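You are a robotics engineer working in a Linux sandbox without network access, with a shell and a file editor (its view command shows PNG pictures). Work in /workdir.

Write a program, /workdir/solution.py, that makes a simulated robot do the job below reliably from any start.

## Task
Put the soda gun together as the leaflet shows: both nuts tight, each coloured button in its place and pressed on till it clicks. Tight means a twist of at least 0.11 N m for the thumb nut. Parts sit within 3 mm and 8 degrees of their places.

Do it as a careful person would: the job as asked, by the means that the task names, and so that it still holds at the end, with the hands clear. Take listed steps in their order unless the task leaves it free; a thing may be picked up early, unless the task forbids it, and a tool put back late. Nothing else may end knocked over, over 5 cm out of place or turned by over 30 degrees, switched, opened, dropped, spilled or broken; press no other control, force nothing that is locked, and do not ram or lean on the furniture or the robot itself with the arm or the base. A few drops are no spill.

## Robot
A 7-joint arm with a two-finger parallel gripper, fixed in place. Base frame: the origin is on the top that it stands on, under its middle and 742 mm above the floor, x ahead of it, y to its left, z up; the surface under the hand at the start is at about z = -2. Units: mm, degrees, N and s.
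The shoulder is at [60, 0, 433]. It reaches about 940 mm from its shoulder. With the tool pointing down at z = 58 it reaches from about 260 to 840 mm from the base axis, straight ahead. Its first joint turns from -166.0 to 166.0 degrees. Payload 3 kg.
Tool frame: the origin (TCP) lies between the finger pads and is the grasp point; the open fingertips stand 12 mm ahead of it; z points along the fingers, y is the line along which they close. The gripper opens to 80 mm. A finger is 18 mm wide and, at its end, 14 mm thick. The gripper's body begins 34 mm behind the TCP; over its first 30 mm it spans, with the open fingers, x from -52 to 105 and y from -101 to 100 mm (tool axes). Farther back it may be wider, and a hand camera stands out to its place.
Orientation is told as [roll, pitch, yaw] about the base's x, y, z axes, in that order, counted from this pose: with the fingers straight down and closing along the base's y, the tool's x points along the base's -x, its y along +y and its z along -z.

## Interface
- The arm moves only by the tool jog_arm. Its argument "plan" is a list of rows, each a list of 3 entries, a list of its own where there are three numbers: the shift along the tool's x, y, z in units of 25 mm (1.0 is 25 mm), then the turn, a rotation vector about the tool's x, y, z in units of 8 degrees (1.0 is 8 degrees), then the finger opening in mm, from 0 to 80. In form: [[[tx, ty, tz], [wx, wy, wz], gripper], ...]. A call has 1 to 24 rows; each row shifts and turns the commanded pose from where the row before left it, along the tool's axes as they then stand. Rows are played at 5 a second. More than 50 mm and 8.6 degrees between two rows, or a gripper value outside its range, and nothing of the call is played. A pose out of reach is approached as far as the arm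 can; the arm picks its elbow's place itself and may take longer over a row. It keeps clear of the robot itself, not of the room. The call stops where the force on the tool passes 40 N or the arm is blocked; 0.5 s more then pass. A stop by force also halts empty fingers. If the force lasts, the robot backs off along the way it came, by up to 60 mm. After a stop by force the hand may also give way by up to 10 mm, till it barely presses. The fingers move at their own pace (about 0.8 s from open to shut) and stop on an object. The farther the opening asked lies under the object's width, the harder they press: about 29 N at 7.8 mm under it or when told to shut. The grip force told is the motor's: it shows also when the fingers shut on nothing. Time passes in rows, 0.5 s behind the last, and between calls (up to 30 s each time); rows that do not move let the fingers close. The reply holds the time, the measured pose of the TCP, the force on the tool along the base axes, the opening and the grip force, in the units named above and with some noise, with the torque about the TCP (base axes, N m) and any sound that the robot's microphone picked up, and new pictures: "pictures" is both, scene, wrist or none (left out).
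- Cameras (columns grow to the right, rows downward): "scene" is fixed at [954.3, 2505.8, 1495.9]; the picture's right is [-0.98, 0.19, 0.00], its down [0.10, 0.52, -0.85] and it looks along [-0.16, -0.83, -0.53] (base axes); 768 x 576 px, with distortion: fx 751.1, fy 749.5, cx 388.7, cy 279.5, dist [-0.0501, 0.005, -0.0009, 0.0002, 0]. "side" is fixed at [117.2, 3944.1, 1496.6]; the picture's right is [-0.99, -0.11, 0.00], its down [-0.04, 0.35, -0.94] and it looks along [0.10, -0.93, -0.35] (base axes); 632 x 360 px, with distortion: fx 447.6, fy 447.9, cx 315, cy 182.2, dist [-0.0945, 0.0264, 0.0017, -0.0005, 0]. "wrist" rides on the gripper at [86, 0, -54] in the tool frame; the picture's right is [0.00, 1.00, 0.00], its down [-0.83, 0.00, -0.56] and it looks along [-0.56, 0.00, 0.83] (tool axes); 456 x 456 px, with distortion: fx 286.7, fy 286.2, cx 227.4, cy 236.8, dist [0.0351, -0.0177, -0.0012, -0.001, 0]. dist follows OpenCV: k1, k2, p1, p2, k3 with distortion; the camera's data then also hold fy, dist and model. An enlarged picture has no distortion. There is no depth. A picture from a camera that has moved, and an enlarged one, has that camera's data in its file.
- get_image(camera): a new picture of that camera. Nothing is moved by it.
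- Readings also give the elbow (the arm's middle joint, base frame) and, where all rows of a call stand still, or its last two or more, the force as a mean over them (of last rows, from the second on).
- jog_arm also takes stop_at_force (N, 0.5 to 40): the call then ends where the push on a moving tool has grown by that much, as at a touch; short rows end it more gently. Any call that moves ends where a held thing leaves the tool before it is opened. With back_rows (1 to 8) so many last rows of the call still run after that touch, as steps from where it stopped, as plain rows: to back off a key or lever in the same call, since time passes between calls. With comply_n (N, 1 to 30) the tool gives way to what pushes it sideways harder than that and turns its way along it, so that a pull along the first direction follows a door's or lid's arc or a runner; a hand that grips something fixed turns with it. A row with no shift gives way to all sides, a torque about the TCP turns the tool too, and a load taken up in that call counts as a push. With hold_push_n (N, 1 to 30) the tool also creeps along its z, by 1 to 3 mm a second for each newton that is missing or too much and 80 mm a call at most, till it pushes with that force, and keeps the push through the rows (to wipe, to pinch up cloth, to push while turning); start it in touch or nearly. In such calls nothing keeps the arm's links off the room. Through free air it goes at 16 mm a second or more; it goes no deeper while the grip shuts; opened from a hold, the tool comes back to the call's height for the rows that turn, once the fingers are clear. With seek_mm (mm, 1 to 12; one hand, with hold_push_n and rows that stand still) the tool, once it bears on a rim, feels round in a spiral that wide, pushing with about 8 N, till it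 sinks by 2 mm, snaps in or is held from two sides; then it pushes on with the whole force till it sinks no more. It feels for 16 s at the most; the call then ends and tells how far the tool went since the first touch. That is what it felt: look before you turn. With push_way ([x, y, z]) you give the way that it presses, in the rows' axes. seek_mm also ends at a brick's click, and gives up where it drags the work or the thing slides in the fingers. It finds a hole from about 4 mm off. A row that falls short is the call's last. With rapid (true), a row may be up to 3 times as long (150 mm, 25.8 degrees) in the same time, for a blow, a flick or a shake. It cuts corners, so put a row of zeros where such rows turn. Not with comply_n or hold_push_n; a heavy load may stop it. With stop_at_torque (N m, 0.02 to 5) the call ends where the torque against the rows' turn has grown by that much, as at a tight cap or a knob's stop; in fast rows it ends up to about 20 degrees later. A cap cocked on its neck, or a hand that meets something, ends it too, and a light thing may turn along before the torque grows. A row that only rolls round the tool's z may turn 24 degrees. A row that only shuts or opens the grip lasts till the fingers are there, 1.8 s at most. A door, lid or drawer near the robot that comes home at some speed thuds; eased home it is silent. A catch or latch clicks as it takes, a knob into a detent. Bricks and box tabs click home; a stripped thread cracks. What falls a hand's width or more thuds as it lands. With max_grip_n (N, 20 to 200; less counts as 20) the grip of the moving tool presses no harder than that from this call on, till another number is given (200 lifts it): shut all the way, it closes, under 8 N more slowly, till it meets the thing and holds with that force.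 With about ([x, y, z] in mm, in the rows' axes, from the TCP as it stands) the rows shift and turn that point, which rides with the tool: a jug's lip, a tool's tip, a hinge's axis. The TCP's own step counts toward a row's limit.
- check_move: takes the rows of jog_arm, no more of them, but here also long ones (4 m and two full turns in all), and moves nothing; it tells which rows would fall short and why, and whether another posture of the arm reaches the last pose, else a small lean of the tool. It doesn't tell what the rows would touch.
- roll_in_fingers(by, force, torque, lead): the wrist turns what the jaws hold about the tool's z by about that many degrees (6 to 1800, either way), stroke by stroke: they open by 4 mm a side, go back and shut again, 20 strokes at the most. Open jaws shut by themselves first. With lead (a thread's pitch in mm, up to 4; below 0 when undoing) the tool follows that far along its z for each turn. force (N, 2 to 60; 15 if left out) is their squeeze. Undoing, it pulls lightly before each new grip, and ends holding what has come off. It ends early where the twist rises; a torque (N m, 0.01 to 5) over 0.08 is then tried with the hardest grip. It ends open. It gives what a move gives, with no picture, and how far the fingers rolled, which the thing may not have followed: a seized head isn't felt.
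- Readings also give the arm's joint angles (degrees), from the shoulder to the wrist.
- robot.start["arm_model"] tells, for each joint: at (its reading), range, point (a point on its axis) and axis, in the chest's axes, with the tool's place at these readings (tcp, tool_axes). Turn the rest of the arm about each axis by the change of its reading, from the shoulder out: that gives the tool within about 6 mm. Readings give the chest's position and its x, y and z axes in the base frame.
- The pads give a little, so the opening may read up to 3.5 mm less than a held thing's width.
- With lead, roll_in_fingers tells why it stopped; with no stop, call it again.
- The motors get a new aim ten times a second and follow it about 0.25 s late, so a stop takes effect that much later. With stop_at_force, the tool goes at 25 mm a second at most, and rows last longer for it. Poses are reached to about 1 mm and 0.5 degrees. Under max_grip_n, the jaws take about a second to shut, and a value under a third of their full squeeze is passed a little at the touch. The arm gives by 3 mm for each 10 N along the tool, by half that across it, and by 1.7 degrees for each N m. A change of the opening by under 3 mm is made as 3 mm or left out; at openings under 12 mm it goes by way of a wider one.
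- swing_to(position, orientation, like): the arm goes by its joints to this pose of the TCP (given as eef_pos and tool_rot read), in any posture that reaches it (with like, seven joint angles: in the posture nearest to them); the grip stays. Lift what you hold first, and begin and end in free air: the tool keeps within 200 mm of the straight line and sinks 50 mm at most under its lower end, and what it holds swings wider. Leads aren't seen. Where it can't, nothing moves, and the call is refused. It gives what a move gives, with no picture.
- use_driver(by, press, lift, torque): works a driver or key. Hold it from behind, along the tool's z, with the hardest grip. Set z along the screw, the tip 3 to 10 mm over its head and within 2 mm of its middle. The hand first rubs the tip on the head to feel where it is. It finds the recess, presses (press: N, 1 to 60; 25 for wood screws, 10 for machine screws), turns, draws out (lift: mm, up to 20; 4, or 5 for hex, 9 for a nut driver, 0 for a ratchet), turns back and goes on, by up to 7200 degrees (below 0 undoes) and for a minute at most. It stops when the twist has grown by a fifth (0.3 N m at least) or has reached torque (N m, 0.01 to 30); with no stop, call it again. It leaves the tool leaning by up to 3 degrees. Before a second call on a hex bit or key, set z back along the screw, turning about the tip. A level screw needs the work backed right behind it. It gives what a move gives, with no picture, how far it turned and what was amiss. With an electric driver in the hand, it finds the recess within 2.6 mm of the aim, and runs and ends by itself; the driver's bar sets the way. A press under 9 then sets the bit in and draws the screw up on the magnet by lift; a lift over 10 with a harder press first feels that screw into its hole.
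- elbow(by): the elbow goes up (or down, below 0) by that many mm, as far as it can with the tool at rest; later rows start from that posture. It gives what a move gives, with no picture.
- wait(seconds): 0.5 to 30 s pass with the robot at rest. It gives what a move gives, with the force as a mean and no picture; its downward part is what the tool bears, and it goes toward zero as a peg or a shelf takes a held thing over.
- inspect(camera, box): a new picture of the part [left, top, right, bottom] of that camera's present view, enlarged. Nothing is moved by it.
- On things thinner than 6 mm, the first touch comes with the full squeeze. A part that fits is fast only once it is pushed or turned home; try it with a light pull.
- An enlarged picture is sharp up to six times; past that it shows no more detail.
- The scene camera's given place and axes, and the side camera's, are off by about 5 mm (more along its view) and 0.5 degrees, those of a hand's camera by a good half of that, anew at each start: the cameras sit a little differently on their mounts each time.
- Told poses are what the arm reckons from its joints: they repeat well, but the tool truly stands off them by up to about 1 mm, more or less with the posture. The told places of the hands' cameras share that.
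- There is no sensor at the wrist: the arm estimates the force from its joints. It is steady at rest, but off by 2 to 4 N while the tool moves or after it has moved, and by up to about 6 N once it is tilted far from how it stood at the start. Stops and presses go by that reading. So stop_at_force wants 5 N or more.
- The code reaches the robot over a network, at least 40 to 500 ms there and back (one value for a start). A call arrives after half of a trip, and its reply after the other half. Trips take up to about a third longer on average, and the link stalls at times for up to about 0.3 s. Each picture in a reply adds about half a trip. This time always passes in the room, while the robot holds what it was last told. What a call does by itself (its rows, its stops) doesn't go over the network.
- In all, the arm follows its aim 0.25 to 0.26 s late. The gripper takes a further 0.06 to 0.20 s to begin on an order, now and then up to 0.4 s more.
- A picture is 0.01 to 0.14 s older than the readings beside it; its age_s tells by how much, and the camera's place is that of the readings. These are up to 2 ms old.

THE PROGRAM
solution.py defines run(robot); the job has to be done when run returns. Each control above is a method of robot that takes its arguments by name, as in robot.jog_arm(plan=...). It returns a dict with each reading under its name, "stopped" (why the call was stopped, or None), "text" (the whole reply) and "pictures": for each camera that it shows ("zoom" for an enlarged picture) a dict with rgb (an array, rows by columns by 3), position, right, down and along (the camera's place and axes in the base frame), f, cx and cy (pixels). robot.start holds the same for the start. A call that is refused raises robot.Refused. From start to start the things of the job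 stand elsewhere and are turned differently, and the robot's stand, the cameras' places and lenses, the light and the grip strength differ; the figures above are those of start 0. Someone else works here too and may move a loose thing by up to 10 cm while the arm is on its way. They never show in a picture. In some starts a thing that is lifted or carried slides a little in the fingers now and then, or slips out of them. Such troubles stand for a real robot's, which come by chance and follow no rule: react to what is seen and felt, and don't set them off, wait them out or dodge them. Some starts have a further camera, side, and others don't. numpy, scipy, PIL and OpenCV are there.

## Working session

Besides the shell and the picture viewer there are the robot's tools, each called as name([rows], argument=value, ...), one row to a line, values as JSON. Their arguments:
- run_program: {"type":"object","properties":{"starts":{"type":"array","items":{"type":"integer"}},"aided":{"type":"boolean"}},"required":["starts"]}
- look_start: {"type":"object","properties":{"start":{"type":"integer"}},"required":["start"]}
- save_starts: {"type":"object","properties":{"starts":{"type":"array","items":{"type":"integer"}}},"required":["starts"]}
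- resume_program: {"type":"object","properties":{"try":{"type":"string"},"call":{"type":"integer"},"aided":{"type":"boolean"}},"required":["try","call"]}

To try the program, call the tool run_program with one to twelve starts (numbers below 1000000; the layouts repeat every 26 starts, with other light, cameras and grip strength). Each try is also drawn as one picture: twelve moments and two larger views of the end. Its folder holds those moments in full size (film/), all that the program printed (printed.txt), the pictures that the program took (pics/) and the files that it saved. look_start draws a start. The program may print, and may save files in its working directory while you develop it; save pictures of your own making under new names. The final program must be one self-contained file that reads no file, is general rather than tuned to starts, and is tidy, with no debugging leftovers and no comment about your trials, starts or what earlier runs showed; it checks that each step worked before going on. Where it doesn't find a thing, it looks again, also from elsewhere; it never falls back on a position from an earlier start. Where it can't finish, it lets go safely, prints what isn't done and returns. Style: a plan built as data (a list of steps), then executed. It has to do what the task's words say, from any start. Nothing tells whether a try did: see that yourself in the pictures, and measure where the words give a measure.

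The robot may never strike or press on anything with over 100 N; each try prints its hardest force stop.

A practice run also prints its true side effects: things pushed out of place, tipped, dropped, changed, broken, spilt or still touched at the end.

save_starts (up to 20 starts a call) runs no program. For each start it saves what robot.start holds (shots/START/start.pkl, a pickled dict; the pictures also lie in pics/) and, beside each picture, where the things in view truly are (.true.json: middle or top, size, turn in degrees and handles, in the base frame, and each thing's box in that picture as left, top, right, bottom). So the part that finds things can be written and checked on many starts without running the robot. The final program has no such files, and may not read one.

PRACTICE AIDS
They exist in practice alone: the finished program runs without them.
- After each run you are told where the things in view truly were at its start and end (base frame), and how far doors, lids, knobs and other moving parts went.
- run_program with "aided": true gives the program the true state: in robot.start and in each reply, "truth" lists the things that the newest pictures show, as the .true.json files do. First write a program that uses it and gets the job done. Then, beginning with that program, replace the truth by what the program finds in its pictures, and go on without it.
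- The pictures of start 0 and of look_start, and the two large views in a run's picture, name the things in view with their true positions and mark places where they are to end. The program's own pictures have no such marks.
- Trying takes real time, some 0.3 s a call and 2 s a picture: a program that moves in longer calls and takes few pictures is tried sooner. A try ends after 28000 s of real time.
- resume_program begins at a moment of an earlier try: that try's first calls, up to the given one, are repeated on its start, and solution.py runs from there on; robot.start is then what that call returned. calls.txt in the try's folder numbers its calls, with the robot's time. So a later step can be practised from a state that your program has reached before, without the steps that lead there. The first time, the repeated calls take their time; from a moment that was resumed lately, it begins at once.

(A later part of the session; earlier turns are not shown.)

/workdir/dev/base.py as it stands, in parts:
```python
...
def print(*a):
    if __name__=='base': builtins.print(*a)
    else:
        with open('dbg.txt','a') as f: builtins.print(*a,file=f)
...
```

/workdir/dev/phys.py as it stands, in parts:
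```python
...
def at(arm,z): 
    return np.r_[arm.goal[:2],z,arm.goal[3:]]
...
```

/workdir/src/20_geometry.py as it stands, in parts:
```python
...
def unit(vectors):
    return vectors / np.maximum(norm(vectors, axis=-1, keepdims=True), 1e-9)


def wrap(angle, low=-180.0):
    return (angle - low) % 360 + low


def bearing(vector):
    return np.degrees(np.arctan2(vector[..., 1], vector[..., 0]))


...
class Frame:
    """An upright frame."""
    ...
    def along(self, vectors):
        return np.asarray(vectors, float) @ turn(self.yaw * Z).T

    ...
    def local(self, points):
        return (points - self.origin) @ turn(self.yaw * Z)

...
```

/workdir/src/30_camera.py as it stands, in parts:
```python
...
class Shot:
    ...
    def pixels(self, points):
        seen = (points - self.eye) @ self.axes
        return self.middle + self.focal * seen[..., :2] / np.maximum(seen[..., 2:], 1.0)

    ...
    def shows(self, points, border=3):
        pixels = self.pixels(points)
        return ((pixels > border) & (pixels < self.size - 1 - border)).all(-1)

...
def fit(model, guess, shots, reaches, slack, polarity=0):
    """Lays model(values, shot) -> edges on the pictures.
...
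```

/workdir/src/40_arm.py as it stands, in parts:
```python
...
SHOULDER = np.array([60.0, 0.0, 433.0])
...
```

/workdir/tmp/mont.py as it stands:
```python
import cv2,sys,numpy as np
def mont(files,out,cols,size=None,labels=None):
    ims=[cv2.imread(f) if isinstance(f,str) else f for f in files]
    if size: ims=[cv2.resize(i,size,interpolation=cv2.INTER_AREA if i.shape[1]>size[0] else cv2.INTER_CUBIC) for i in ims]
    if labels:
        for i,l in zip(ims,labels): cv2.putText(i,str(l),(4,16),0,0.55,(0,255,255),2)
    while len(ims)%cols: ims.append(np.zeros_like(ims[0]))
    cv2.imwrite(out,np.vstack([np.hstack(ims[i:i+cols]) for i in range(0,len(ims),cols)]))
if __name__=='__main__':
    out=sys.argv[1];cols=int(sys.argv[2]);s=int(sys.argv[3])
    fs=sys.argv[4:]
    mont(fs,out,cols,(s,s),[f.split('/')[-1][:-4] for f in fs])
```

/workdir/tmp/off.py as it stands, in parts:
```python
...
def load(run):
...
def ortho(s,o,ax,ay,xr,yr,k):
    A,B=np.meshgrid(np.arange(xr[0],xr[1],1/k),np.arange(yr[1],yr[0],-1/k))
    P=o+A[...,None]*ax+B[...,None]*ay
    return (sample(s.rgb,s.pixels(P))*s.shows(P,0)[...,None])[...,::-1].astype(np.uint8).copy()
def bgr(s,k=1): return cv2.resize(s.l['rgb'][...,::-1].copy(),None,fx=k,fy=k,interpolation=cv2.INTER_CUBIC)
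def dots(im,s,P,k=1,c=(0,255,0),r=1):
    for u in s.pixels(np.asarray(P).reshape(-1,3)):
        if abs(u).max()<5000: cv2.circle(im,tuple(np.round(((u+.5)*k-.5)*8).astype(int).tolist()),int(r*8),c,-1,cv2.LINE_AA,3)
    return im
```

View /workdir/tmp/a.png

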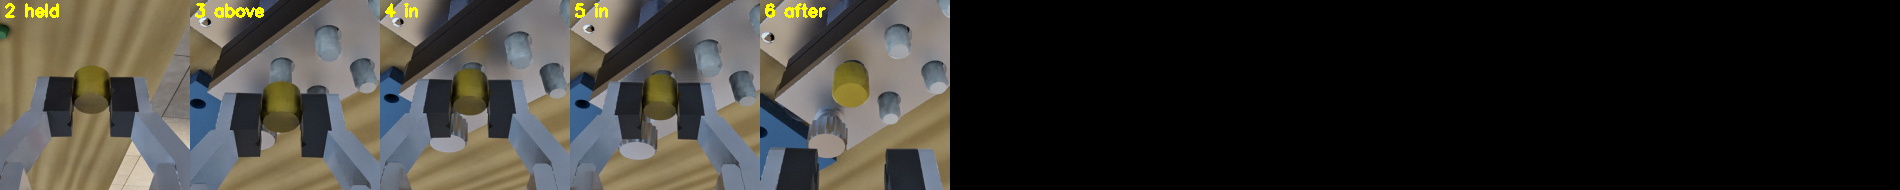

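```bash
cd /workdir && tail -12 runs/013_start0/dbg.txt | cut -c1-700; python - <<'E'
import pickle
s=pickle.load(open('/workdir/shots/0/start.pkl','rb'))
print({k:v for k,v in s.items() if k not in('pictures','text')})
s=pickle.load(open('/workdir/shots/5/start.pkl','rb'))
print(s['arm_model'])
E
```

```text
    pick(arm,np.array(xy,float),-2+16,yaw,30)
    ~~~~^^^^^^^^^^^^^^^^^^^^^^^^^^^^^^^^^^^^^
  File "solution.py", line 402, in pick
    arm.opening=w; over(arm,xy,yaw)
                   ~~~~^^^^^^^^^^^^
  File "solution.py", line 398, in over
    arm.move(np.r_[p[:2],max(p[2],z),p[3:]],np.r_[xy[:2],z,reachable_yaw(np.r_[xy[:2],0],yaw),0])
    ~~~~~~~~^^^^^^^^^^^^^^^^^^^^^^^^^^^^^^^^^^^^^^^^^^^^^^^^^^^^^^^^^^^^^^^^^^^^^^^^^^^^^^^^^^^^^
  File "solution.py", line 270, in move
    raise Trouble(self.reply["stopped"] or "a pose was out of reach")
<run_path>.Trouble: a pose was out of reach

{'stopped': None, 't': 0.0, 'eef_pos': [470.7, -116.3, 323.7], 'tool_rot': [-0.1, 0.0, 0.2], 'ft_force': [0.0, 0.0, 0.0], 'torque': [0.0, 0.0, 0.0], 'width': 80.0, 'gripper_force': 0.0, 'joint angles': [15.6, -13.1, -32.0, 148.8, -10.3, 42.9, -8.3], 'elbow': [68.0, -43.2, 756.8], 'chest position': [0.1, 0.0, 433.0], 'chest axes': [[1.0, 0.0001, 0.0], [-0.0001, 1.0, 0.0], [0.0, 0.0, 1.0]], 'arm_model': {'at': [15.62, -13.14, -32.03, 148.76, -10.28, 42.89, -8.31], 'range': [[-164.0, 164.0], [-99.0, 99.0], [-164.0, 164.0], [6.0, 174.0], [-164.0, 164.0], [-33.0, 179.0], [-209.0, 119.0]], 'point': [[60.0, 0.0, 0.0], [60.0, 0.0, 0.0], [-9.2, -19.3, 307.8], [68.2, -43.1, 323.7], [383.7, -103.5, 97.6], [383.7, -103.5, 97.6], [470.8, -116.1, -9.4]], 'axis': [[0.0, 0.0, 1.0], [-0.2692, 0.9631, 0.0], [-0.219, -0.0612, 0.9738], [0.2691, 0.9555, 0.1206], [0.6737, -0.0973, -0.7326], [0.142, 0.9899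, -0.0009], [0.0, -0.0009, -1.0]], 'slides': [False, False, False, False, False, False, False], 'tcp': [470.8, -116.2, -109.4], 'tool_axes': [[-1.0, -0.0025, 0.0], [-0.0025, 1.0, -0.0009], [0.0, -0.0009, -1.0]]}}
{'at': [-3.07, -18.53, -0.11, 147.56, -0.11, 50.96, -3.17], 'range': [[-164.0, 164.0], [-99.0, 99.0], [-164.0, 164.0], [6.0, 174.0], [-164.0, 164.0], [-33.0, 179.0], [-209.0, 119.0]], 'point': [[60.0, 0.0, 0.0], [60.0, 0.0, 0.0], [-40.3, 5.4, 299.7], [37.8, 1.0, 325.9], [387.6, -18.2, 148.2], [387.6, -18.2, 148.2], [475.4, -23.1, 41.2]], 'axis': [[0.0, 0.0, 1.0], [0.0535, 0.9986, 0.0], [-0.3173, 0.017, 0.9482], [0.0553, 0.9985, 0.0006], [0.7757, -0.0426, -0.6297], [0.0541, 0.9985, -0.0009], [0.0002, -0.0009, -1.0]], 'slides': [False, False, False, False, False, False, False], 'tcp': [475.5, -23.2, -58.8], 'tool_axes': [[-1.0, -0.0012, -0.0002], [-0.0012, 1.0, -0.0009], [0.0002, -0.0009, -1.0]]}
```

```bash
cd /workdir && grep -B4 Traceback runs/013_start0/dbg.txt | cut -c1-900; grep -h "fall short\|out of reach" runs/*/dbg.txt runs/*/printed.txt | cut -c1-600 | head; sed -i 's/l\[:230\]/l[:330]/' dev/hook.py
```

```text
   #17 572.4 jog2 g22  [528.5, 329.5, 136.7] [0.2, 0.0, 96.9] F [0.7, -0.4, 0.4] Tz -0.21 w 22.1 0.0 q [12, 35, 21, 119, -26, 29, -44]
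   #18 pic 6 after
[('yellow button', [530.0, 330.0, 85.0], 0, [78.0, 91.0])]
   #19 577.2 jog16 g30  [315.3, -21.8, 199.1] [0.1, -0.1, 10.6] F [0.4, 0.2, 0.1] Tz -0.25 w 30.2 0.1 q [-62, -70, 92, 173, 90, 70, -66] out of reach, approached as far as the arm can: row 15 (row 15: joint 4 at its end (1 is at the shoulder); short by 17.0 mm and 3.0 degrees)
Traceback (most recent call last):
<run_path>.Trouble: a pose was out of reach
move t 69.0 [399.04 209.04 190.99] err [ 22.56 197.26 -21.09] [  0.9   -0.46 -91.11] F [1.4, -1.1, 0.5] [0.16, 0.16, -0.09] w 79.6 0.0 None ['out of reach, approached as far as the arm can: row 1 (row 1: joint 7 at its end (1 is at the shoulder); short by 15.0 mm and 9.0 degrees)', "joints allow a turn about the tool's z of: [330.0, 0.0]"]
{'stopped': None, 'text': 'would fall short: row 2 (row 2: the arm is stretched; short by 71.0 mm and 23.0 degrees; no clear posture reaches the last pose from here)', 'would fall short': 'row 2 (row 2: the arm is stretched; short by 71.0 mm and 23.0 degrees; no clear posture reaches the last pose from here)', 'truth': [{'name': 'valve', 'centre': [750.0, 472.0, 10.0], 'size': [13.0, 13.0, 36.0], 'yaw': 38.0, 'tilt': 0, 'foot_top_z': [-8.0, 28.0]}, {'name': 'valve', 'centre': [352.0, 355.0, 10.0], 'size': [13.0, 13.0, 36.0], 'yaw': -173.0, 'tilt': 0, 'foot_top_z': [-8.0, 28.0]}, {'name': 'valv
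FAIL a pose was out of reach
```

```bash
cd /workdir && cat > tmp/t3.py <<'E'
exec(open('/workdir/tmp/off.py').read())
import json
ALL=pickle.load(open('tmp/all.pkl','rb'))
rows=[]
for n,(g,T) in ALL.items():
    if g is None: continue
    gun=Frame(*g); out=[]; cnt=0
    for t in T:
        c=np.array(t['centre']); r=norm((c-SHOULDER)[:2])
        if t['name'] in ('valve','thumb nut','button plate') or t['name'].endswith('button'):
            cnt+=1
            if r<270 or r>740 or t['tilt']>5: out.append('%s(%d,%d)r%d%s'%(t['name'].split()[-1],c[0],c[1],r,' T%d'%t['tilt'] if t['tilt'] else ''))
            rows.append(np.r_[gun.local(c)[:2],r,bearing(c-SHOULDER)])
    def f(name):
        t=[t for t in T if t['name']==name]
        if not t: return '-'
        t=t[0]; return '%s %d'%(np.round(gun.local(np.array(t['centre']))[:2]).astype(int),wrap(t['yaw']-gun.yaw-180))
    print(n,cnt,'sh',np.round(gun.local(SHOULDER)[:2]).astype(int),'gy',round(gun.yaw),'L',f('leaflet'),'S',f('valve stand'),'P',f('button plate'),*out)
rows=np.array(rows); print(rows.min(0),rows.max(0))
import matplotlib; matplotlib.use('Agg')
E
python tmp/t3.py 2>&1 | tail -32
```

```text
0 15 sh [-525  143] gy 51 L [ -28 -371] -4 S [206  34] -2 P [ 150 -126] 13 valve(469,642)r761 button(288,-63)r236
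2 15 sh [-393  123] gy 48 L [  17 -352] -1 S [230  10] 0 P [ 188 -118] 16 valve(723,432)r791 button(270,-154)r260
3 15 sh [297 175] gy 179 L [   4 -339] 3 S [230  10] 0 P [ 153 -133] 6 valve(229,178)r245
4 15 sh [419 176] gy 187 L [  -2 -339] -10 S - P [ 136 -126] -11 nut(297,62)r244 nut(793,231)r768 button(798,337)r811
5 15 sh [-430  147] gy 47 L [ -11 -348] 3 S - P [ 177 -144] 21 valve(721,478)r815 nut(240,62)r190 button(282,-17)r222
6 15 sh [-507 -278] gy -2 L [-110 -332] 0 S [231   7] -1 P [ 109 -116] 23 valve(652,455)r746 valve(868,174)r826 valve(792,138)r744 button(281,146)r264
7 15 sh [-455  193] gy 51 L [  31 -317] 8 S - P [ 159 -130] 14 valve(608,565)r787
8 15 sh [-517  120] gy 47 L [ -17 -354] -1 S - P [  63 -125] -29 valve(750,472)r835 valve(752,378)r788 nut(749,320)r759 button(296,10)r236 valve(629,615)r837
9 15 sh [-500  256] gy 319 L [-117 -349] -10 S - P [ 134 -155] -1 plate(272,-725)r755 button(46,-200)r200
10 15 sh [-431  176] gy 50 L [ -98 -361] -5 S [230  10] 0 P [ 169 -119] 3 valve(614,515)r756 valve(725,385)r768 valve(798,371)r826 button(231,122)r210 button(248,162)r248
11 15 sh [-401  162] gy 45 L [-128 -334] 0 S - P [ 131 -182] 1 valve(779,345)r797 valve(730,353)r757 nut(289,22)r230 button(208,167)r223 button(219,-29)r161 button(305,-111)r268 button(235,61)r185
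12 15 sh [-433  268] gy 315 L [  94 -351] 6 S - P [ 164 -139] 21
13 15 sh [-522 -273] gy 0 L [-100 -352] -8 S [230  10] 0 P [  99 -153] -16 valve(846,149)r799 valve(800,183)r762 valve(860,203)r825
14 15 sh [-383 -243] gy 4 L [  89 -350] 1 S - P [ 111 -112] -10 valve(779,364)r805 button(186,110)r167
15 15 sh [-481  165] gy 45 L [  50 -334] 5 S - P [ 136 -116] 4 valve(766,435)r829 valve(805,301)r803 valve(615,304)r632 T90 button(201,-20)r142
17 15 sh [-530  171] gy 50 L [ -86 -364] -4 S [230  11] 0 P [ 148 -140] -16 plate(733,321)r745
18 15 sh [-405  211] gy 49 L [  13 -354] 10 S - P [  54 -162] 9 valve(757,337)r774 valve(645,500)r769 nut(224,42)r169 button(237,185)r256 button(324,-19)r264
19 15 sh [-490  149] gy 84 L [  79 -360] 0 S [230  11] 0 P [ 155 -116] 30 button(272,106)r237 button(199,154)r207
20 15 sh [-483  185] gy 83 L [  82 -330] -5 S - P [  89 -143] 31 valve(433,663)r760 valve(447,714)r812 valve(403,704)r783
21 15 sh [-532 -189] gy 1 L [  55 -345] -5 S - P [ 136 -119] -24 valve(865,77)r808 valve(567,313)r595 T90
22 15 sh [-439  236] gy 360 L [  28 -340] 3 S [230  11] 0 P [182 -89] 7 valve(864,-269)r847 button(223,-102)r192 button(219,-54)r167
23 15 sh [-539  127] gy 50 L [  27 -356] 1 S [230   8] 0 P [ 159 -139] 26 valve(782,441)r846 valve(613,350)r654 T90 plate(710,368)r746 button(179,156)r196
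24 15 sh [388 255] gy 180 L [  14 -348] 2 S - P [ 123 -108] 22 nut(833,289)r825 button(792,111)r740
25 15 sh [-403  198] gy 43 L [  51 -356] 11 S [230  11] 0 P [132 -94] 7 nut(281,-94)r240 button(244,20)r185 button(264,-31)r206
[-430.26 -229.71  142.41 -100.59] [371.04 271.14 847.81  86.34]
Traceback (most recent call last):
  File "/workdir/tmp/t3.py", line 20, in <module>
    import matplotlib; matplotlib.use('Agg')
    ^^^^^^^^^^^^^^^^^
ModuleNotFoundError: No module named 'matplotlib'
```

```bash
cd /workdir && cat >> tmp/off.py <<'E'
RUNS={int(r.split('start')[1]):r for r in glob.glob('/workdir/runs/009_*')+glob.glob('/workdir/runs/010_*')+['/workdir/runs/008_start11'] if not r.endswith('start1')}
E
cat > tmp/t4.py <<'E'
exec(open('/workdir/tmp/off.py').read())
ims=[];lab=[]
for n in sorted(RUNS):
    S,ex,gun=load(RUNS[n])
    W=[s for s in S if s.tag=='wide']
    ims.append(ortho(W[1],gun.at([0,0,-70]),gun.along(X),gun.along(Y),(-400,400),(-330,270),0.5)); lab.append(n)
mont(ims,'tmp/a.png',5,None,lab)
E
python tmp/t4.py
```

```text
(no output)
```

View /workdir/tmp/a.png

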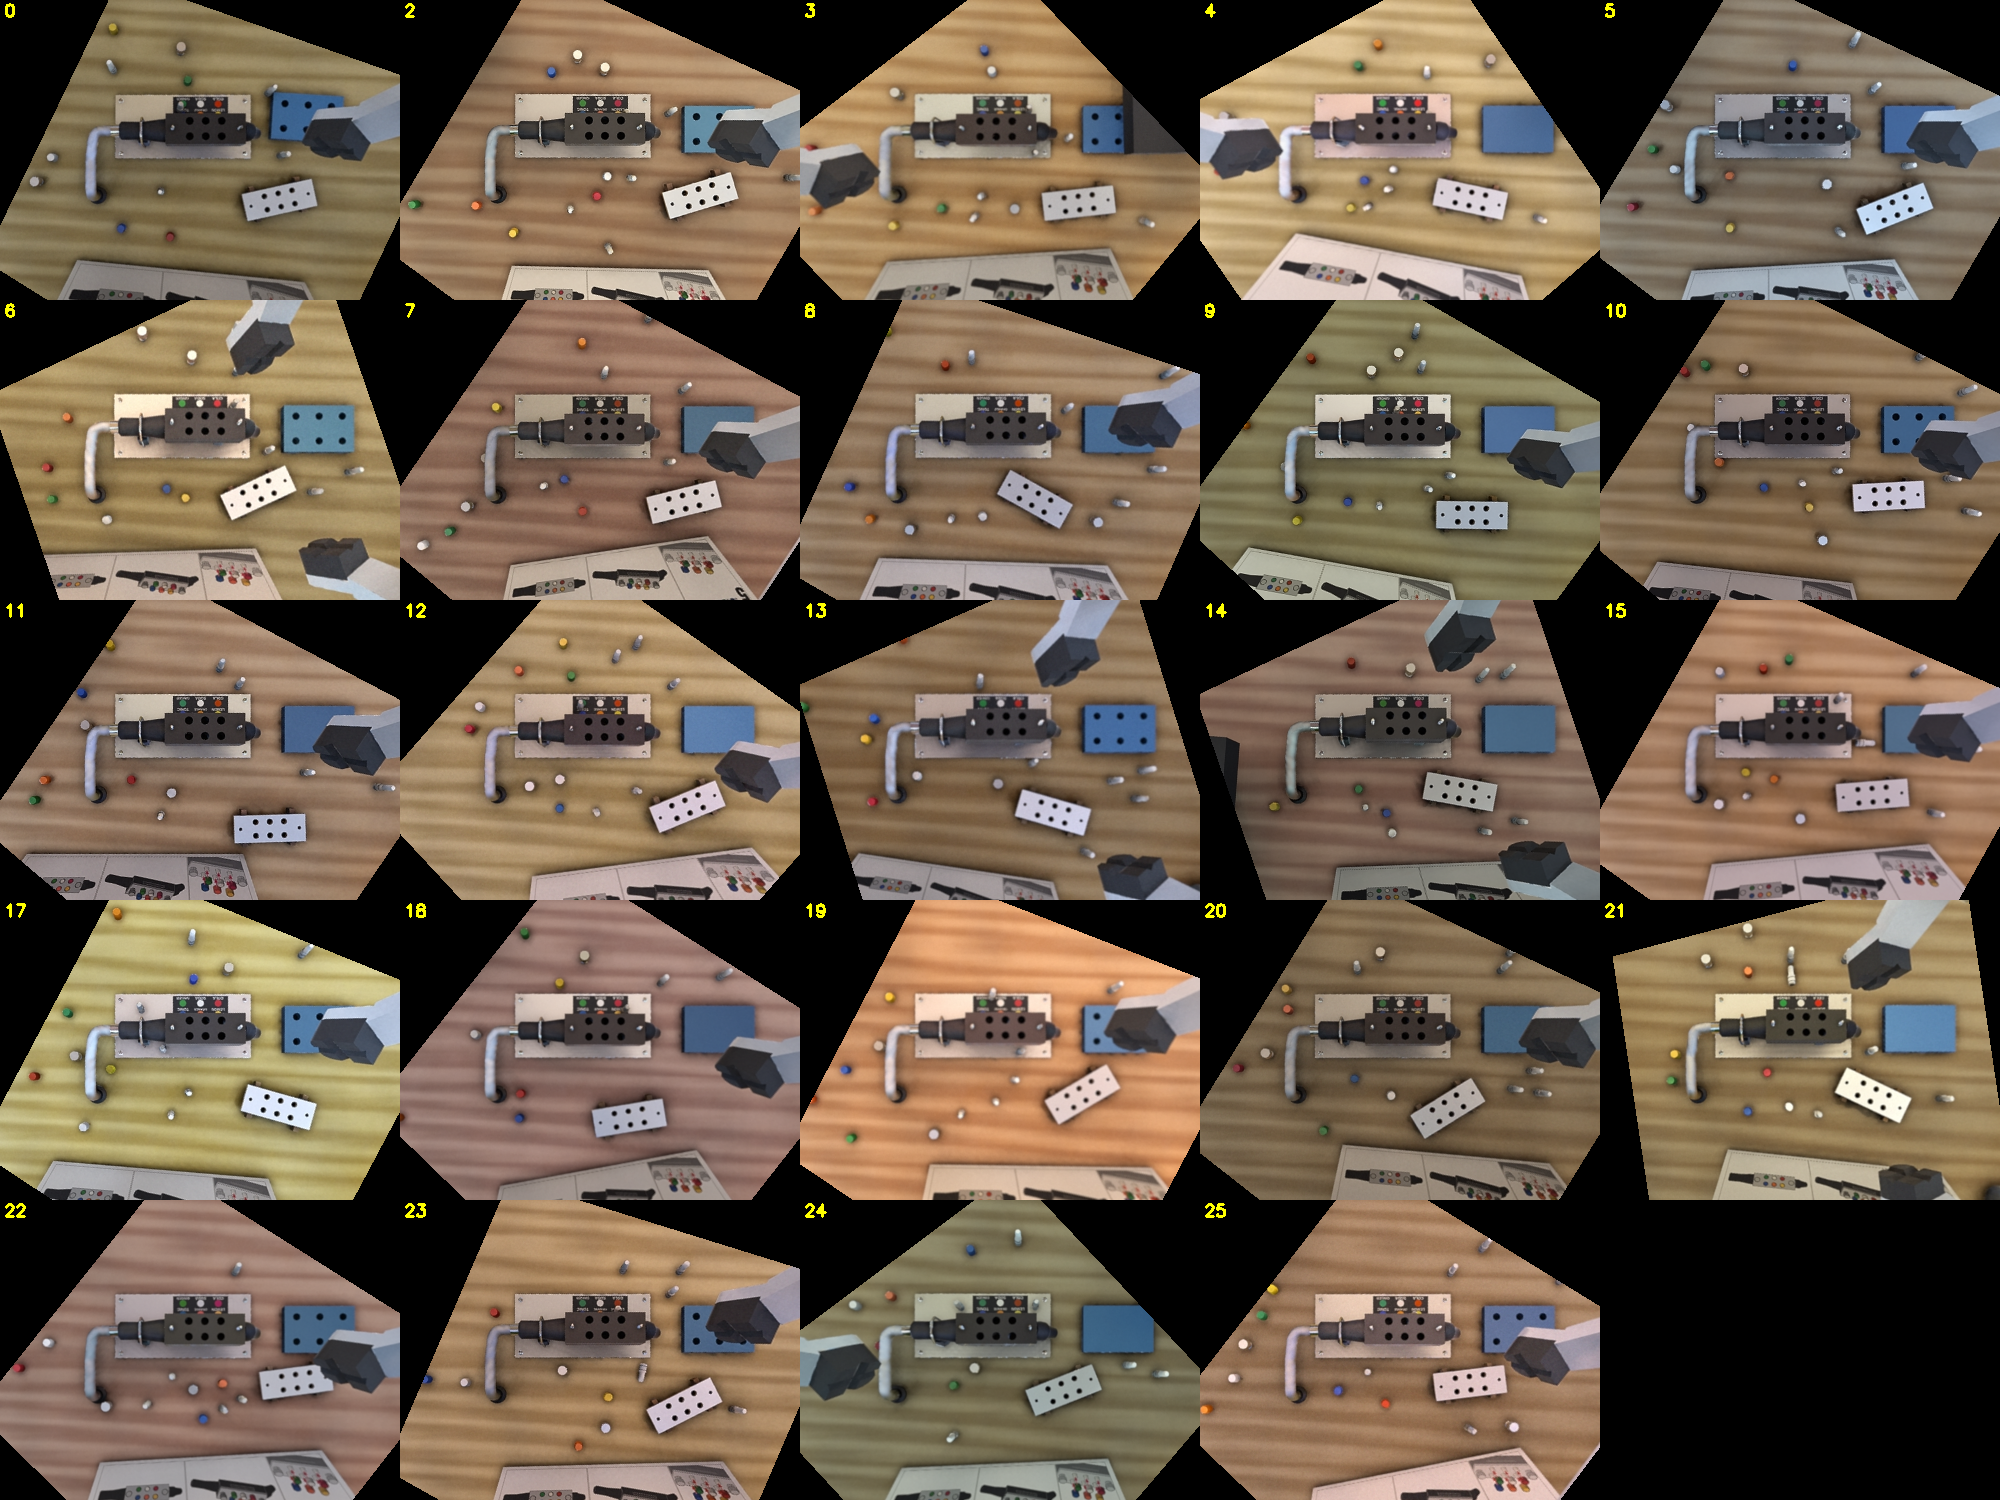

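save_starts(starts=[41,67,93,119,47,73,49,75,26,52,78,104])

```text
shots/41: start.pkl, 
shots/67: start.pkl, pics/000_scene.true.json, pics/000_wrist.true.json, pics/000_side.true.json
shots/93: start.pkl, pics/000_scene.true.json, pics/000_wrist.true.json, pics/000_side.true.json
shots/119: start.pkl, pics/000_scene.true.json, pics/000_wrist.true.json, pics/000_side.true.json
shots/47: start.pkl, pics/000_scene.true.json, pics/000_wrist.true.json, pics/000_side.true.json
shots/73: start.pkl, pics/000_scene.true.json, pics/000_wrist.true.json, pics/000_side.true.json
shots/49: start.pkl, pics/000_scene.true.json, pics/000_wrist.true.json, pics/000_side.true.json
shots/75: start.pkl, pics/000_scene.true.json, pics/000_wrist.true.json, pics/000_side.true.json
shots/26: start.pkl, pics/000_scene.true.json, pics/000_wrist.true.json, pics/000_side.true.json
shots/52: start.pkl, pics/000_scene.true.json, pics/000_wrist.true.json, pics/000_side.true.json
shots/78: start.pkl, pics/000_scene.true.json, pics/000_wrist.true.json, pics/000_side.true.json
shots/104: start.pkl, pics/000_scene.true.json, pics/000_wrist.true.json, pics/000_side.true.json
```

```bash
cd /workdir && cat > tmp/t5.py <<'E'
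import json,glob
for grp in ((15,67,93,119),(21,47,73),(23,49,75),(0,26,52,78,104)):
    for n in grp:
        T={}
        for f in glob.glob(f'/workdir/shots/{n}/pics/*.true.json'):
            for t in json.load(open(f))['things']: T[(t['name'],*t['centre'])]=t
        print(n,' '.join('%s%d,%d,%d%s'%(t['name'][:2],*t['centre'],'T' if t['tilt'] else '') for k,t in sorted(T.items())))
E
python tmp/t5.py; python -c "import torch" ; python -c "import numba"; python -c "import cv2,scipy,numpy;print(cv2.__version__,scipy.__version__,numpy.__version__)"
```

```text
15 bl201,-20,-3 bu694,239,7 gr393,311,-3 or541,126,-3 re371,262,-3 th501,16,0 th631,108,0 va516,322,11 va527,66,8 va586,469,8 va615,304,-3T va766,435,8 va805,301,8 wh316,196,-3 ye492,95,-3
67 bu694,239,7 gr393,311,-3 or541,125,-3 re371,262,-3 th501,16,0 th631,108,0 va517,322,11 va527,66,8 va586,469,8 va615,303,-3T va766,435,8 va805,301,8 wh316,196,-3 ye492,95,-3
93 bl201,-20,-3 bu694,239,7 gr393,311,-3 le788,25,126 or541,126,-3 re371,262,-3 th501,16,0 th631,108,0 va516,322,11 va527,66,8 va586,469,8 va615,304,-3T va766,435,8 va805,301,8 wh316,196,-3 ye492,95,-3
119 bl201,-20,-3 bu694,239,7 gr393,311,-3 le788,25,126 or541,126,-3 re371,262,-3 th501,16,0 th631,108,0 va516,322,11 va527,66,8 va586,469,8 va615,304,-3T va766,435,8 va805,301,8 wh316,196,-3 ye492,95,-3
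21 bl487,45,-1 bu727,81,9 le649,-146,125 re523,121,-1 th481,396,2 va564,347,10 va567,313,-2T va623,43,10 va672,346,10 va723,166,10 va865,77,10 wh568,55,-1
47 bl487,45,-1 bu727,81,9 gr336,102,-1 or482,317,-1 pl727,81,-1 re523,121,-1 th402,335,2 th481,396,2 va564,347,10 va567,313,-2T va623,43,10 va672,346,10 va723,166,10 va865,77,10 wh568,55,-1 ye342,153,-1
73 bl487,44,-1 bu727,80,9 gr336,102,-1 or482,317,-1 re523,121,-1 th402,335,2 th481,396,2 va564,346,10 va567,313,-2T va623,42,10 va672,346,10 va723,166,10 va865,77,10 wh568,55,-1 ye342,153,-1
23 bl350,14,-2 bu710,368,9 gr179,156,-2 or643,161,-2 re336,202,-2 th509,231,1 th647,224,1 va433,450,10 va488,383,13 va506,535,10 va528,490,10 va613,350,-2T va782,441,10 wh404,70,-2 ye606,267,-2
49 bl350,14,-2 bu710,368,9 or643,161,-2 re336,202,-2 th509,231,1 th647,225,1 va433,450,10 va488,383,13 va506,535,10 va528,490,10 va613,350,-2T va782,441,10 wh404,70,-2 ye606,267,-2
75 bu710,368,9 le793,128,129 or643,161,-2 pl710,368,-1 th509,231,1 th647,225,1 va433,450,10 va488,383,13 va506,535,10 va528,490,10 va613,350,-2T va782,441,10 va642,517,-1 wh404,70,-2 ye606,267,-2
0 bl546,81,5 bu694,355,14 gr402,365,5 le772,62,141 re619,146,5 th346,393,8 th371,10,8 va292,264,16 va436,318,19 va469,642,16 va520,474,16 va538,188,16 va632,416,16 wh352,62,5
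26 bl546,81,5 bu694,355,14 gr402,365,5 le772,62,141 or288,-63,5 re619,145,5 th346,393,8 th371,10,8 va292,264,16 va436,318,19 va469,642,16 va520,474,16 va538,188,16 va632,415,16 wh352,62,5 ye230,315,5
52 bl546,81,5 bu694,355,14 gr402,365,5 pl694,355,5 re619,146,5 th346,393,8 va292,264,16 va436,318,19 va469,642,16 va520,474,16 va538,188,16 va632,416,16 va605,499,5 wh352,62,5
78 bl546,81,5 bu694,355,14 gr402,365,5 pl694,355,5 re619,146,5 th346,393,8 va292,264,16 va436,318,19 va469,642,16 va520,474,16 va538,188,16 va632,416,16 va605,499,5
104 bl546,81,5 bu694,355,14 gr402,365,5 pl694,355,5 re619,145,5 th346,393,8 va292,264,16 va436,318,19 va469,642,16 va520,474,16 va538,188,16 va632,415,16 va605,499,5
4.12.0 1.16.1 2.3.5Traceback (most recent call last):
  File "<string>", line 1, in <module>
    import torch
ModuleNotFoundError: No module named 'torch'
Traceback (most recent call last):
  File "<string>", line 1, in <module>
    import numba
ModuleNotFoundError: No module named 'numba'
```

```bash
cd /workdir && cat > tmp/t6.py <<'E'
exec(open('/workdir/tmp/off.py').read())
ALL=pickle.load(open('tmp/all.pkl','rb'))
for n,(g,T) in ALL.items():
    if g is None: continue
    gun=Frame(*g); out=[]
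    for t in T:
        c=gun.local(np.array(t['centre']))
        if t['name'] in ('valve','thumb nut') or t['name'].endswith('button'):
            if (-245<c[0]<165 and abs(c[1])<62) or (-255<c[0]<-160 and -165<c[1]<30): out.append('%s(%d,%d)%s'%(t['name'][:3],c[0],c[1],' T%d'%wrap(t['yaw']-gun.yaw) if t['tilt'] else ''))
    print(n,*out)
def grid(im,xr,yr,k,step=20):
    for x in range(int(np.ceil(xr[0]/step))*step,xr[1],step):
        u=int((x-xr[0])*k); im[::4,u]=(0,255,255); cv2.putText(im,str(x),(u+1,10),0,0.33,(0,255,0),1)
    for y in range(int(np.ceil((yr[0]+1)/step))*step,yr[1],step):
        v=int((yr[1]-y)*k); im[v,::4]=(0,255,255); cv2.putText(im,str(y),(1,v-1),0,0.33,(0,255,0),1)
    return im
ims=[]
for n in (0,2,21,9):
    S,ex,gun=load(RUNS[n])
    s=[s for s in S if s.tag=='leaflet'][0]
    xr,yr=(-240,130),(-80,40)
    ims.append(grid(ortho(s,gun.origin,gun.along(X),Z,xr,yr,2.5),xr,yr,2.5))
mont(ims,'tmp/a.png',2)
E
python tmp/t6.py; sed -n '/^def grid/,/return im/p' tmp/t6.py >> tmp/off.py
```

```text
0 val(158,-39) val(-41,51)
2 val(133,43) val(45,37) ora(-244,-137)
3 val(56,45) val(132,-7) val(68,-36)
4 val(56,34)
5 whi(-247,-66)
6 val(130,-35) val(62,51)
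7 val(132,-53) thu(-221,-45) yel(-203,54)
8 val(125,49)
9 val(-9,43) whi(-227,-61)
10 whi(-212,12) ora(-159,-53)
11 thu(-223,15)
12 val(-40,55) whi(-237,56)
13 val(61,-56) red(-252,-133) whi(-165,-82) blu(-249,29)
14 yel(-249,-141)
15 val(126,-14) T-91
17 val(-117,48) val(-74,-28) thu(-244,-42) yel(-177,-67)
18 val(46,45) whi(-246,-1)
19 thu(-235,-25) val(35,-34)
20 ora(-221,48)
21 val(133,-34) yel(-247,-41) gre(-254,-91)
22 thu(-183,-140)
23 val(29,41) red(-207,43)
24 val(69,55) val(-77,53) red(-235,-22)
25 val(21,33)
```

View /workdir/tmp/a.png

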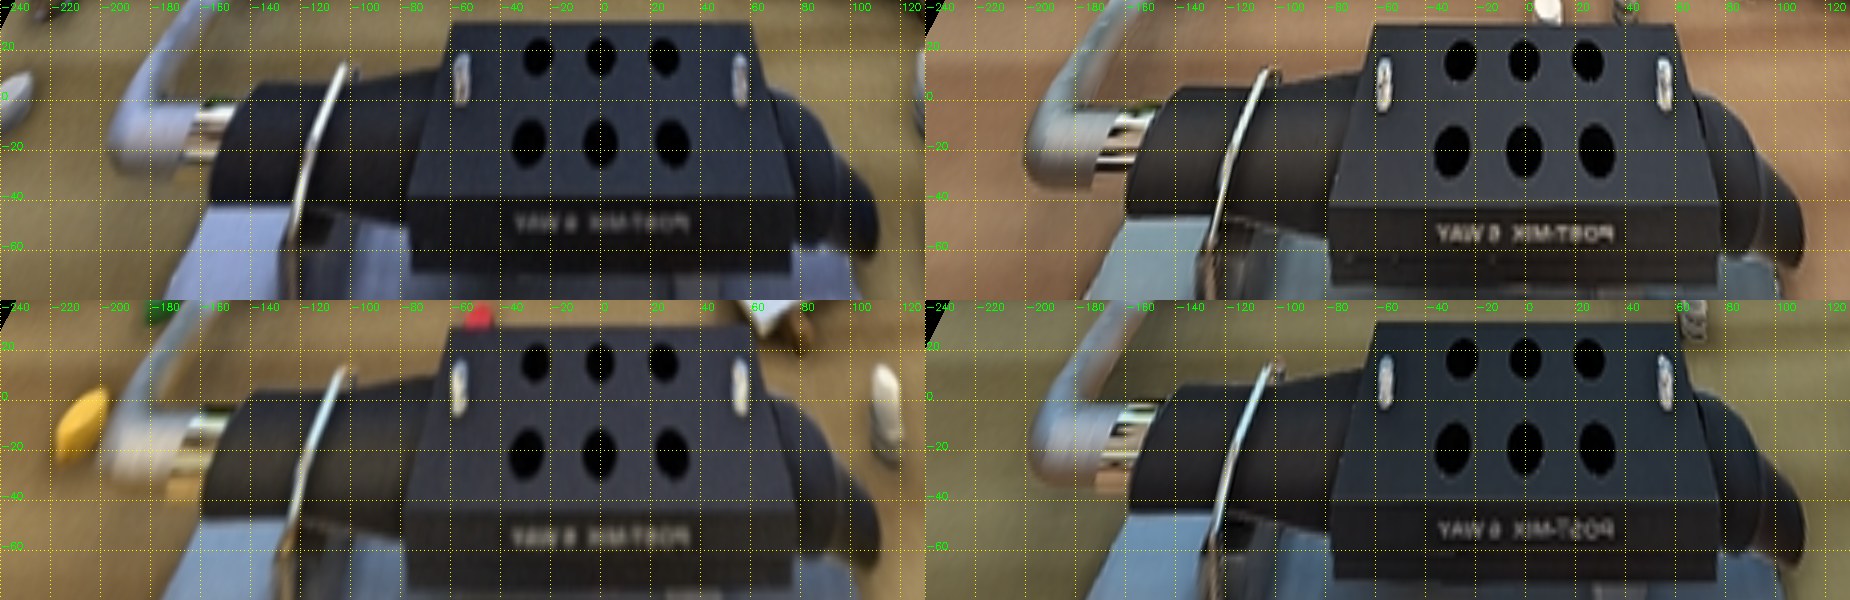

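```bash
cd /workdir && cat > tmp/t7.py <<'E'
exec(open('/workdir/tmp/off.py').read())
ims=[];lab=[]
xr,yr,k=(-520,700),(-480,380),0.32
for n in sorted(RUNS)[:20]:
    S,ex,gun=load(RUNS[n])
    W=[s for s in S if s.tag in('wide','leaflet','search')]
    acc=[]
    for s in W:
        s.rgb[305:,:135]=0; s.rgb[305:,325:]=0
        o=ortho(s,gun.at([0,0,-70]),gun.along(X),gun.along(Y),xr,yr,k).astype(float); o[o.sum(2)==0]=np.nan; acc.append(o)
    im=np.nan_to_num(np.nanmedian(acc,0)).astype(np.uint8)
    ims.append(grid(im,xr,yr,k,200)); lab.append(n)
mont(ims,'tmp/a.png',5,None,lab)
E
python tmp/t7.py 2>/dev/null
```

```text
(no output)
```

View /workdir/tmp/a.png

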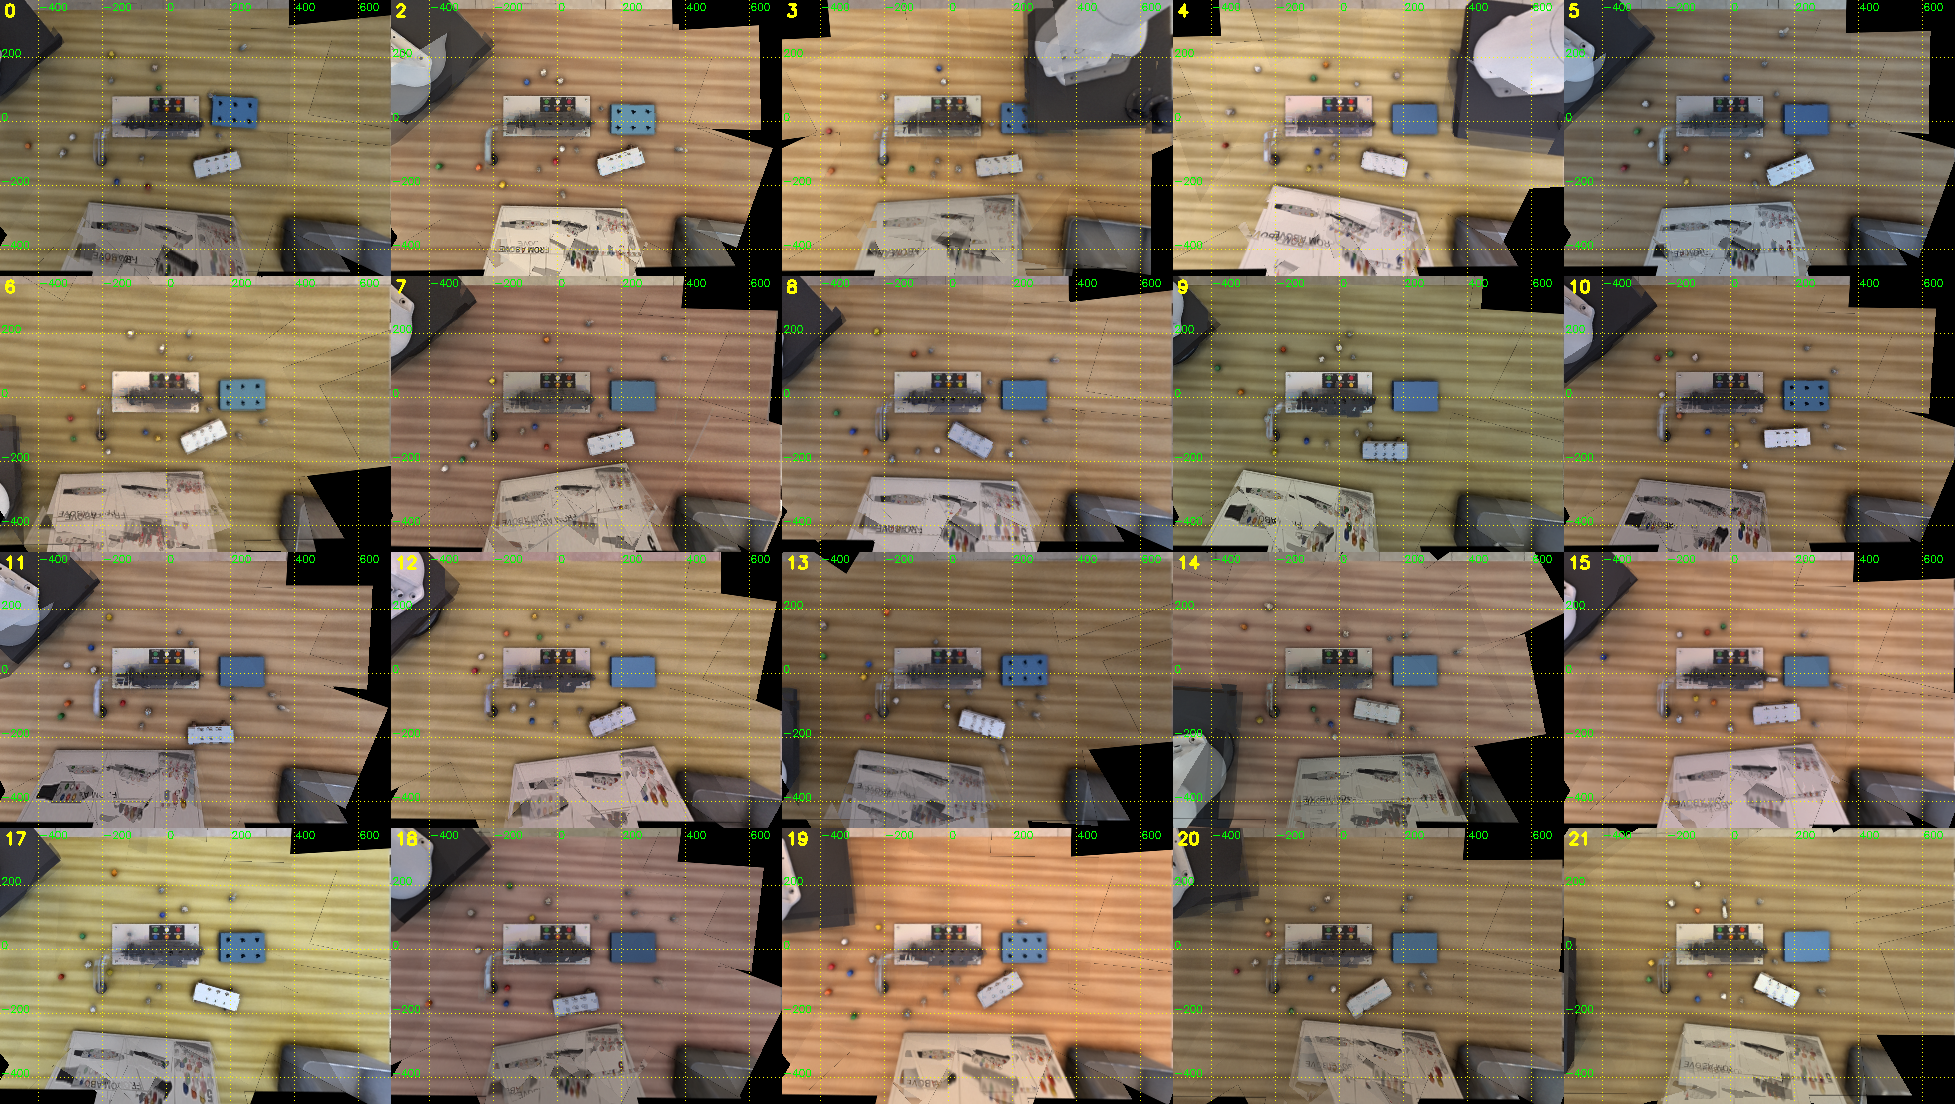

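```bash
cd /workdir && cat > tmp/t8.py <<'E'
exec(open('/workdir/tmp/off.py').read())
from scipy.interpolate import CubicSpline
ims=[]
for n in (0,3,6,9,13,20):
    S,ex,gun=load(RUNS[n])
    W=[s for s in S if s.tag in('wide','leaflet','survey') and s.shows(gun.at([[-200,0,-14],[-200,-120,-70]]),10).all()]
    def path(v):
        return np.array([[-170,0,v[0]],[-186,v[1],v[2]],[v[3],-25,v[4]],[v[5],-60,v[6]],[v[7],-100,v[8]],[v[9],v[10],-55]])
    def model(v,s):
        c=CubicSpline([0,16,45,80,122,155],gun.at(path(v))); t=np.linspace(3,150,30)
        P,T=c(t),unit(c(t,1)); N=unit(np.cross(T,P-s.eye))
        return np.r_[P+v[11]*N,P-v[11]*N],np.r_[T,-T]
    v,sup=fit(model,[-14,-2,-14,-198,-15,-203,-22,-203,-35,-202,-118,8],W,(7,5,3,2,2),np.r_[[10]*11,1])
    print(n,len(W),round(sup,2),np.round(path(v)).astype(int).tolist(),v[11].round(1))
    if n in (0,6):
        for s in W[:5]:
            im=dots(bgr(s,3),s,model(v,s)[0],3); u=(s.pixels(gun.at([-195,-60,-30]))*3).astype(int).clip(240,1368-240)
            ims.append(im[u[1]-240:u[1]+240,u[0]-240:u[0]+240].copy())
S,ex,gun=load(RUNS[6])
s=[s for s in S if s.tag=='gun'][0]; print(gun.local(s.eye))
xr,yr=(40,136),(-48,48)
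ims.append(grid(ortho(s,gun.at([0,0,-20]),gun.along(X),gun.along(Y),xr,yr,5),xr,yr,5,10))
for n,i in ((6,0),(3,1),(4,1),(13,5)):
    S,ex,gun=load(RUNS[n]); s=[s for s in S if s.tag=='survey'][i]; print(gun.local(s.eye))
    xr,yr=(-200,-40),(-80,80)
    ims.append(grid(ortho(s,gun.at([0,0,-14]),gun.along(X),gun.along(Y),xr,yr,3),xr,yr,3,20))
mont(ims,'tmp/a.png',5,(380,380))
E
python tmp/t8.py
```

```text
0 6 0.69 [[-170, 0, -13], [-186, -2, -18], [-200, -25, -22], [-205, -60, -30], [-205, -100, -30], [-208, -131, -55]] 8.5
3 6 0.7 [[-170, 0, -17], [-186, -1, -17], [-199, -25, -21], [-205, -60, -27], [-204, -100, -27], [-207, -129, -55]] 7.9
6 6 0.59 [[-170, 0, -16], [-186, 0, -15], [-202, -25, -24], [-207, -60, -30], [-206, -100, -29], [-209, -126, -55]] 9.2
9 6 0.72 [[-170, 0, -16], [-186, -2, -18], [-200, -25, -24], [-205, -60, -32], [-205, -100, -30], [-208, -128, -55]] 9.0
13 6 0.75 [[-170, 0, -11], [-186, -1, -11], [-200, -25, -22], [-205, -60, -30], [-205, -100, -29], [-208, -127, -55]] 9.0
20 6 0.72 [[-170, 0, -19], [-186, 1, -15], [-200, -25, -21], [-205, -60, -30], [-205, -100, -28], [-206, -125, -55]] 8.8
[-29.4  -15.34 405.18]
[-259.41 -119.23  379.85]
[ 45.87 -66.45 366.43]
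[ 52.52 -74.47 376.64]
[-288.42   80.54  371.08]
```

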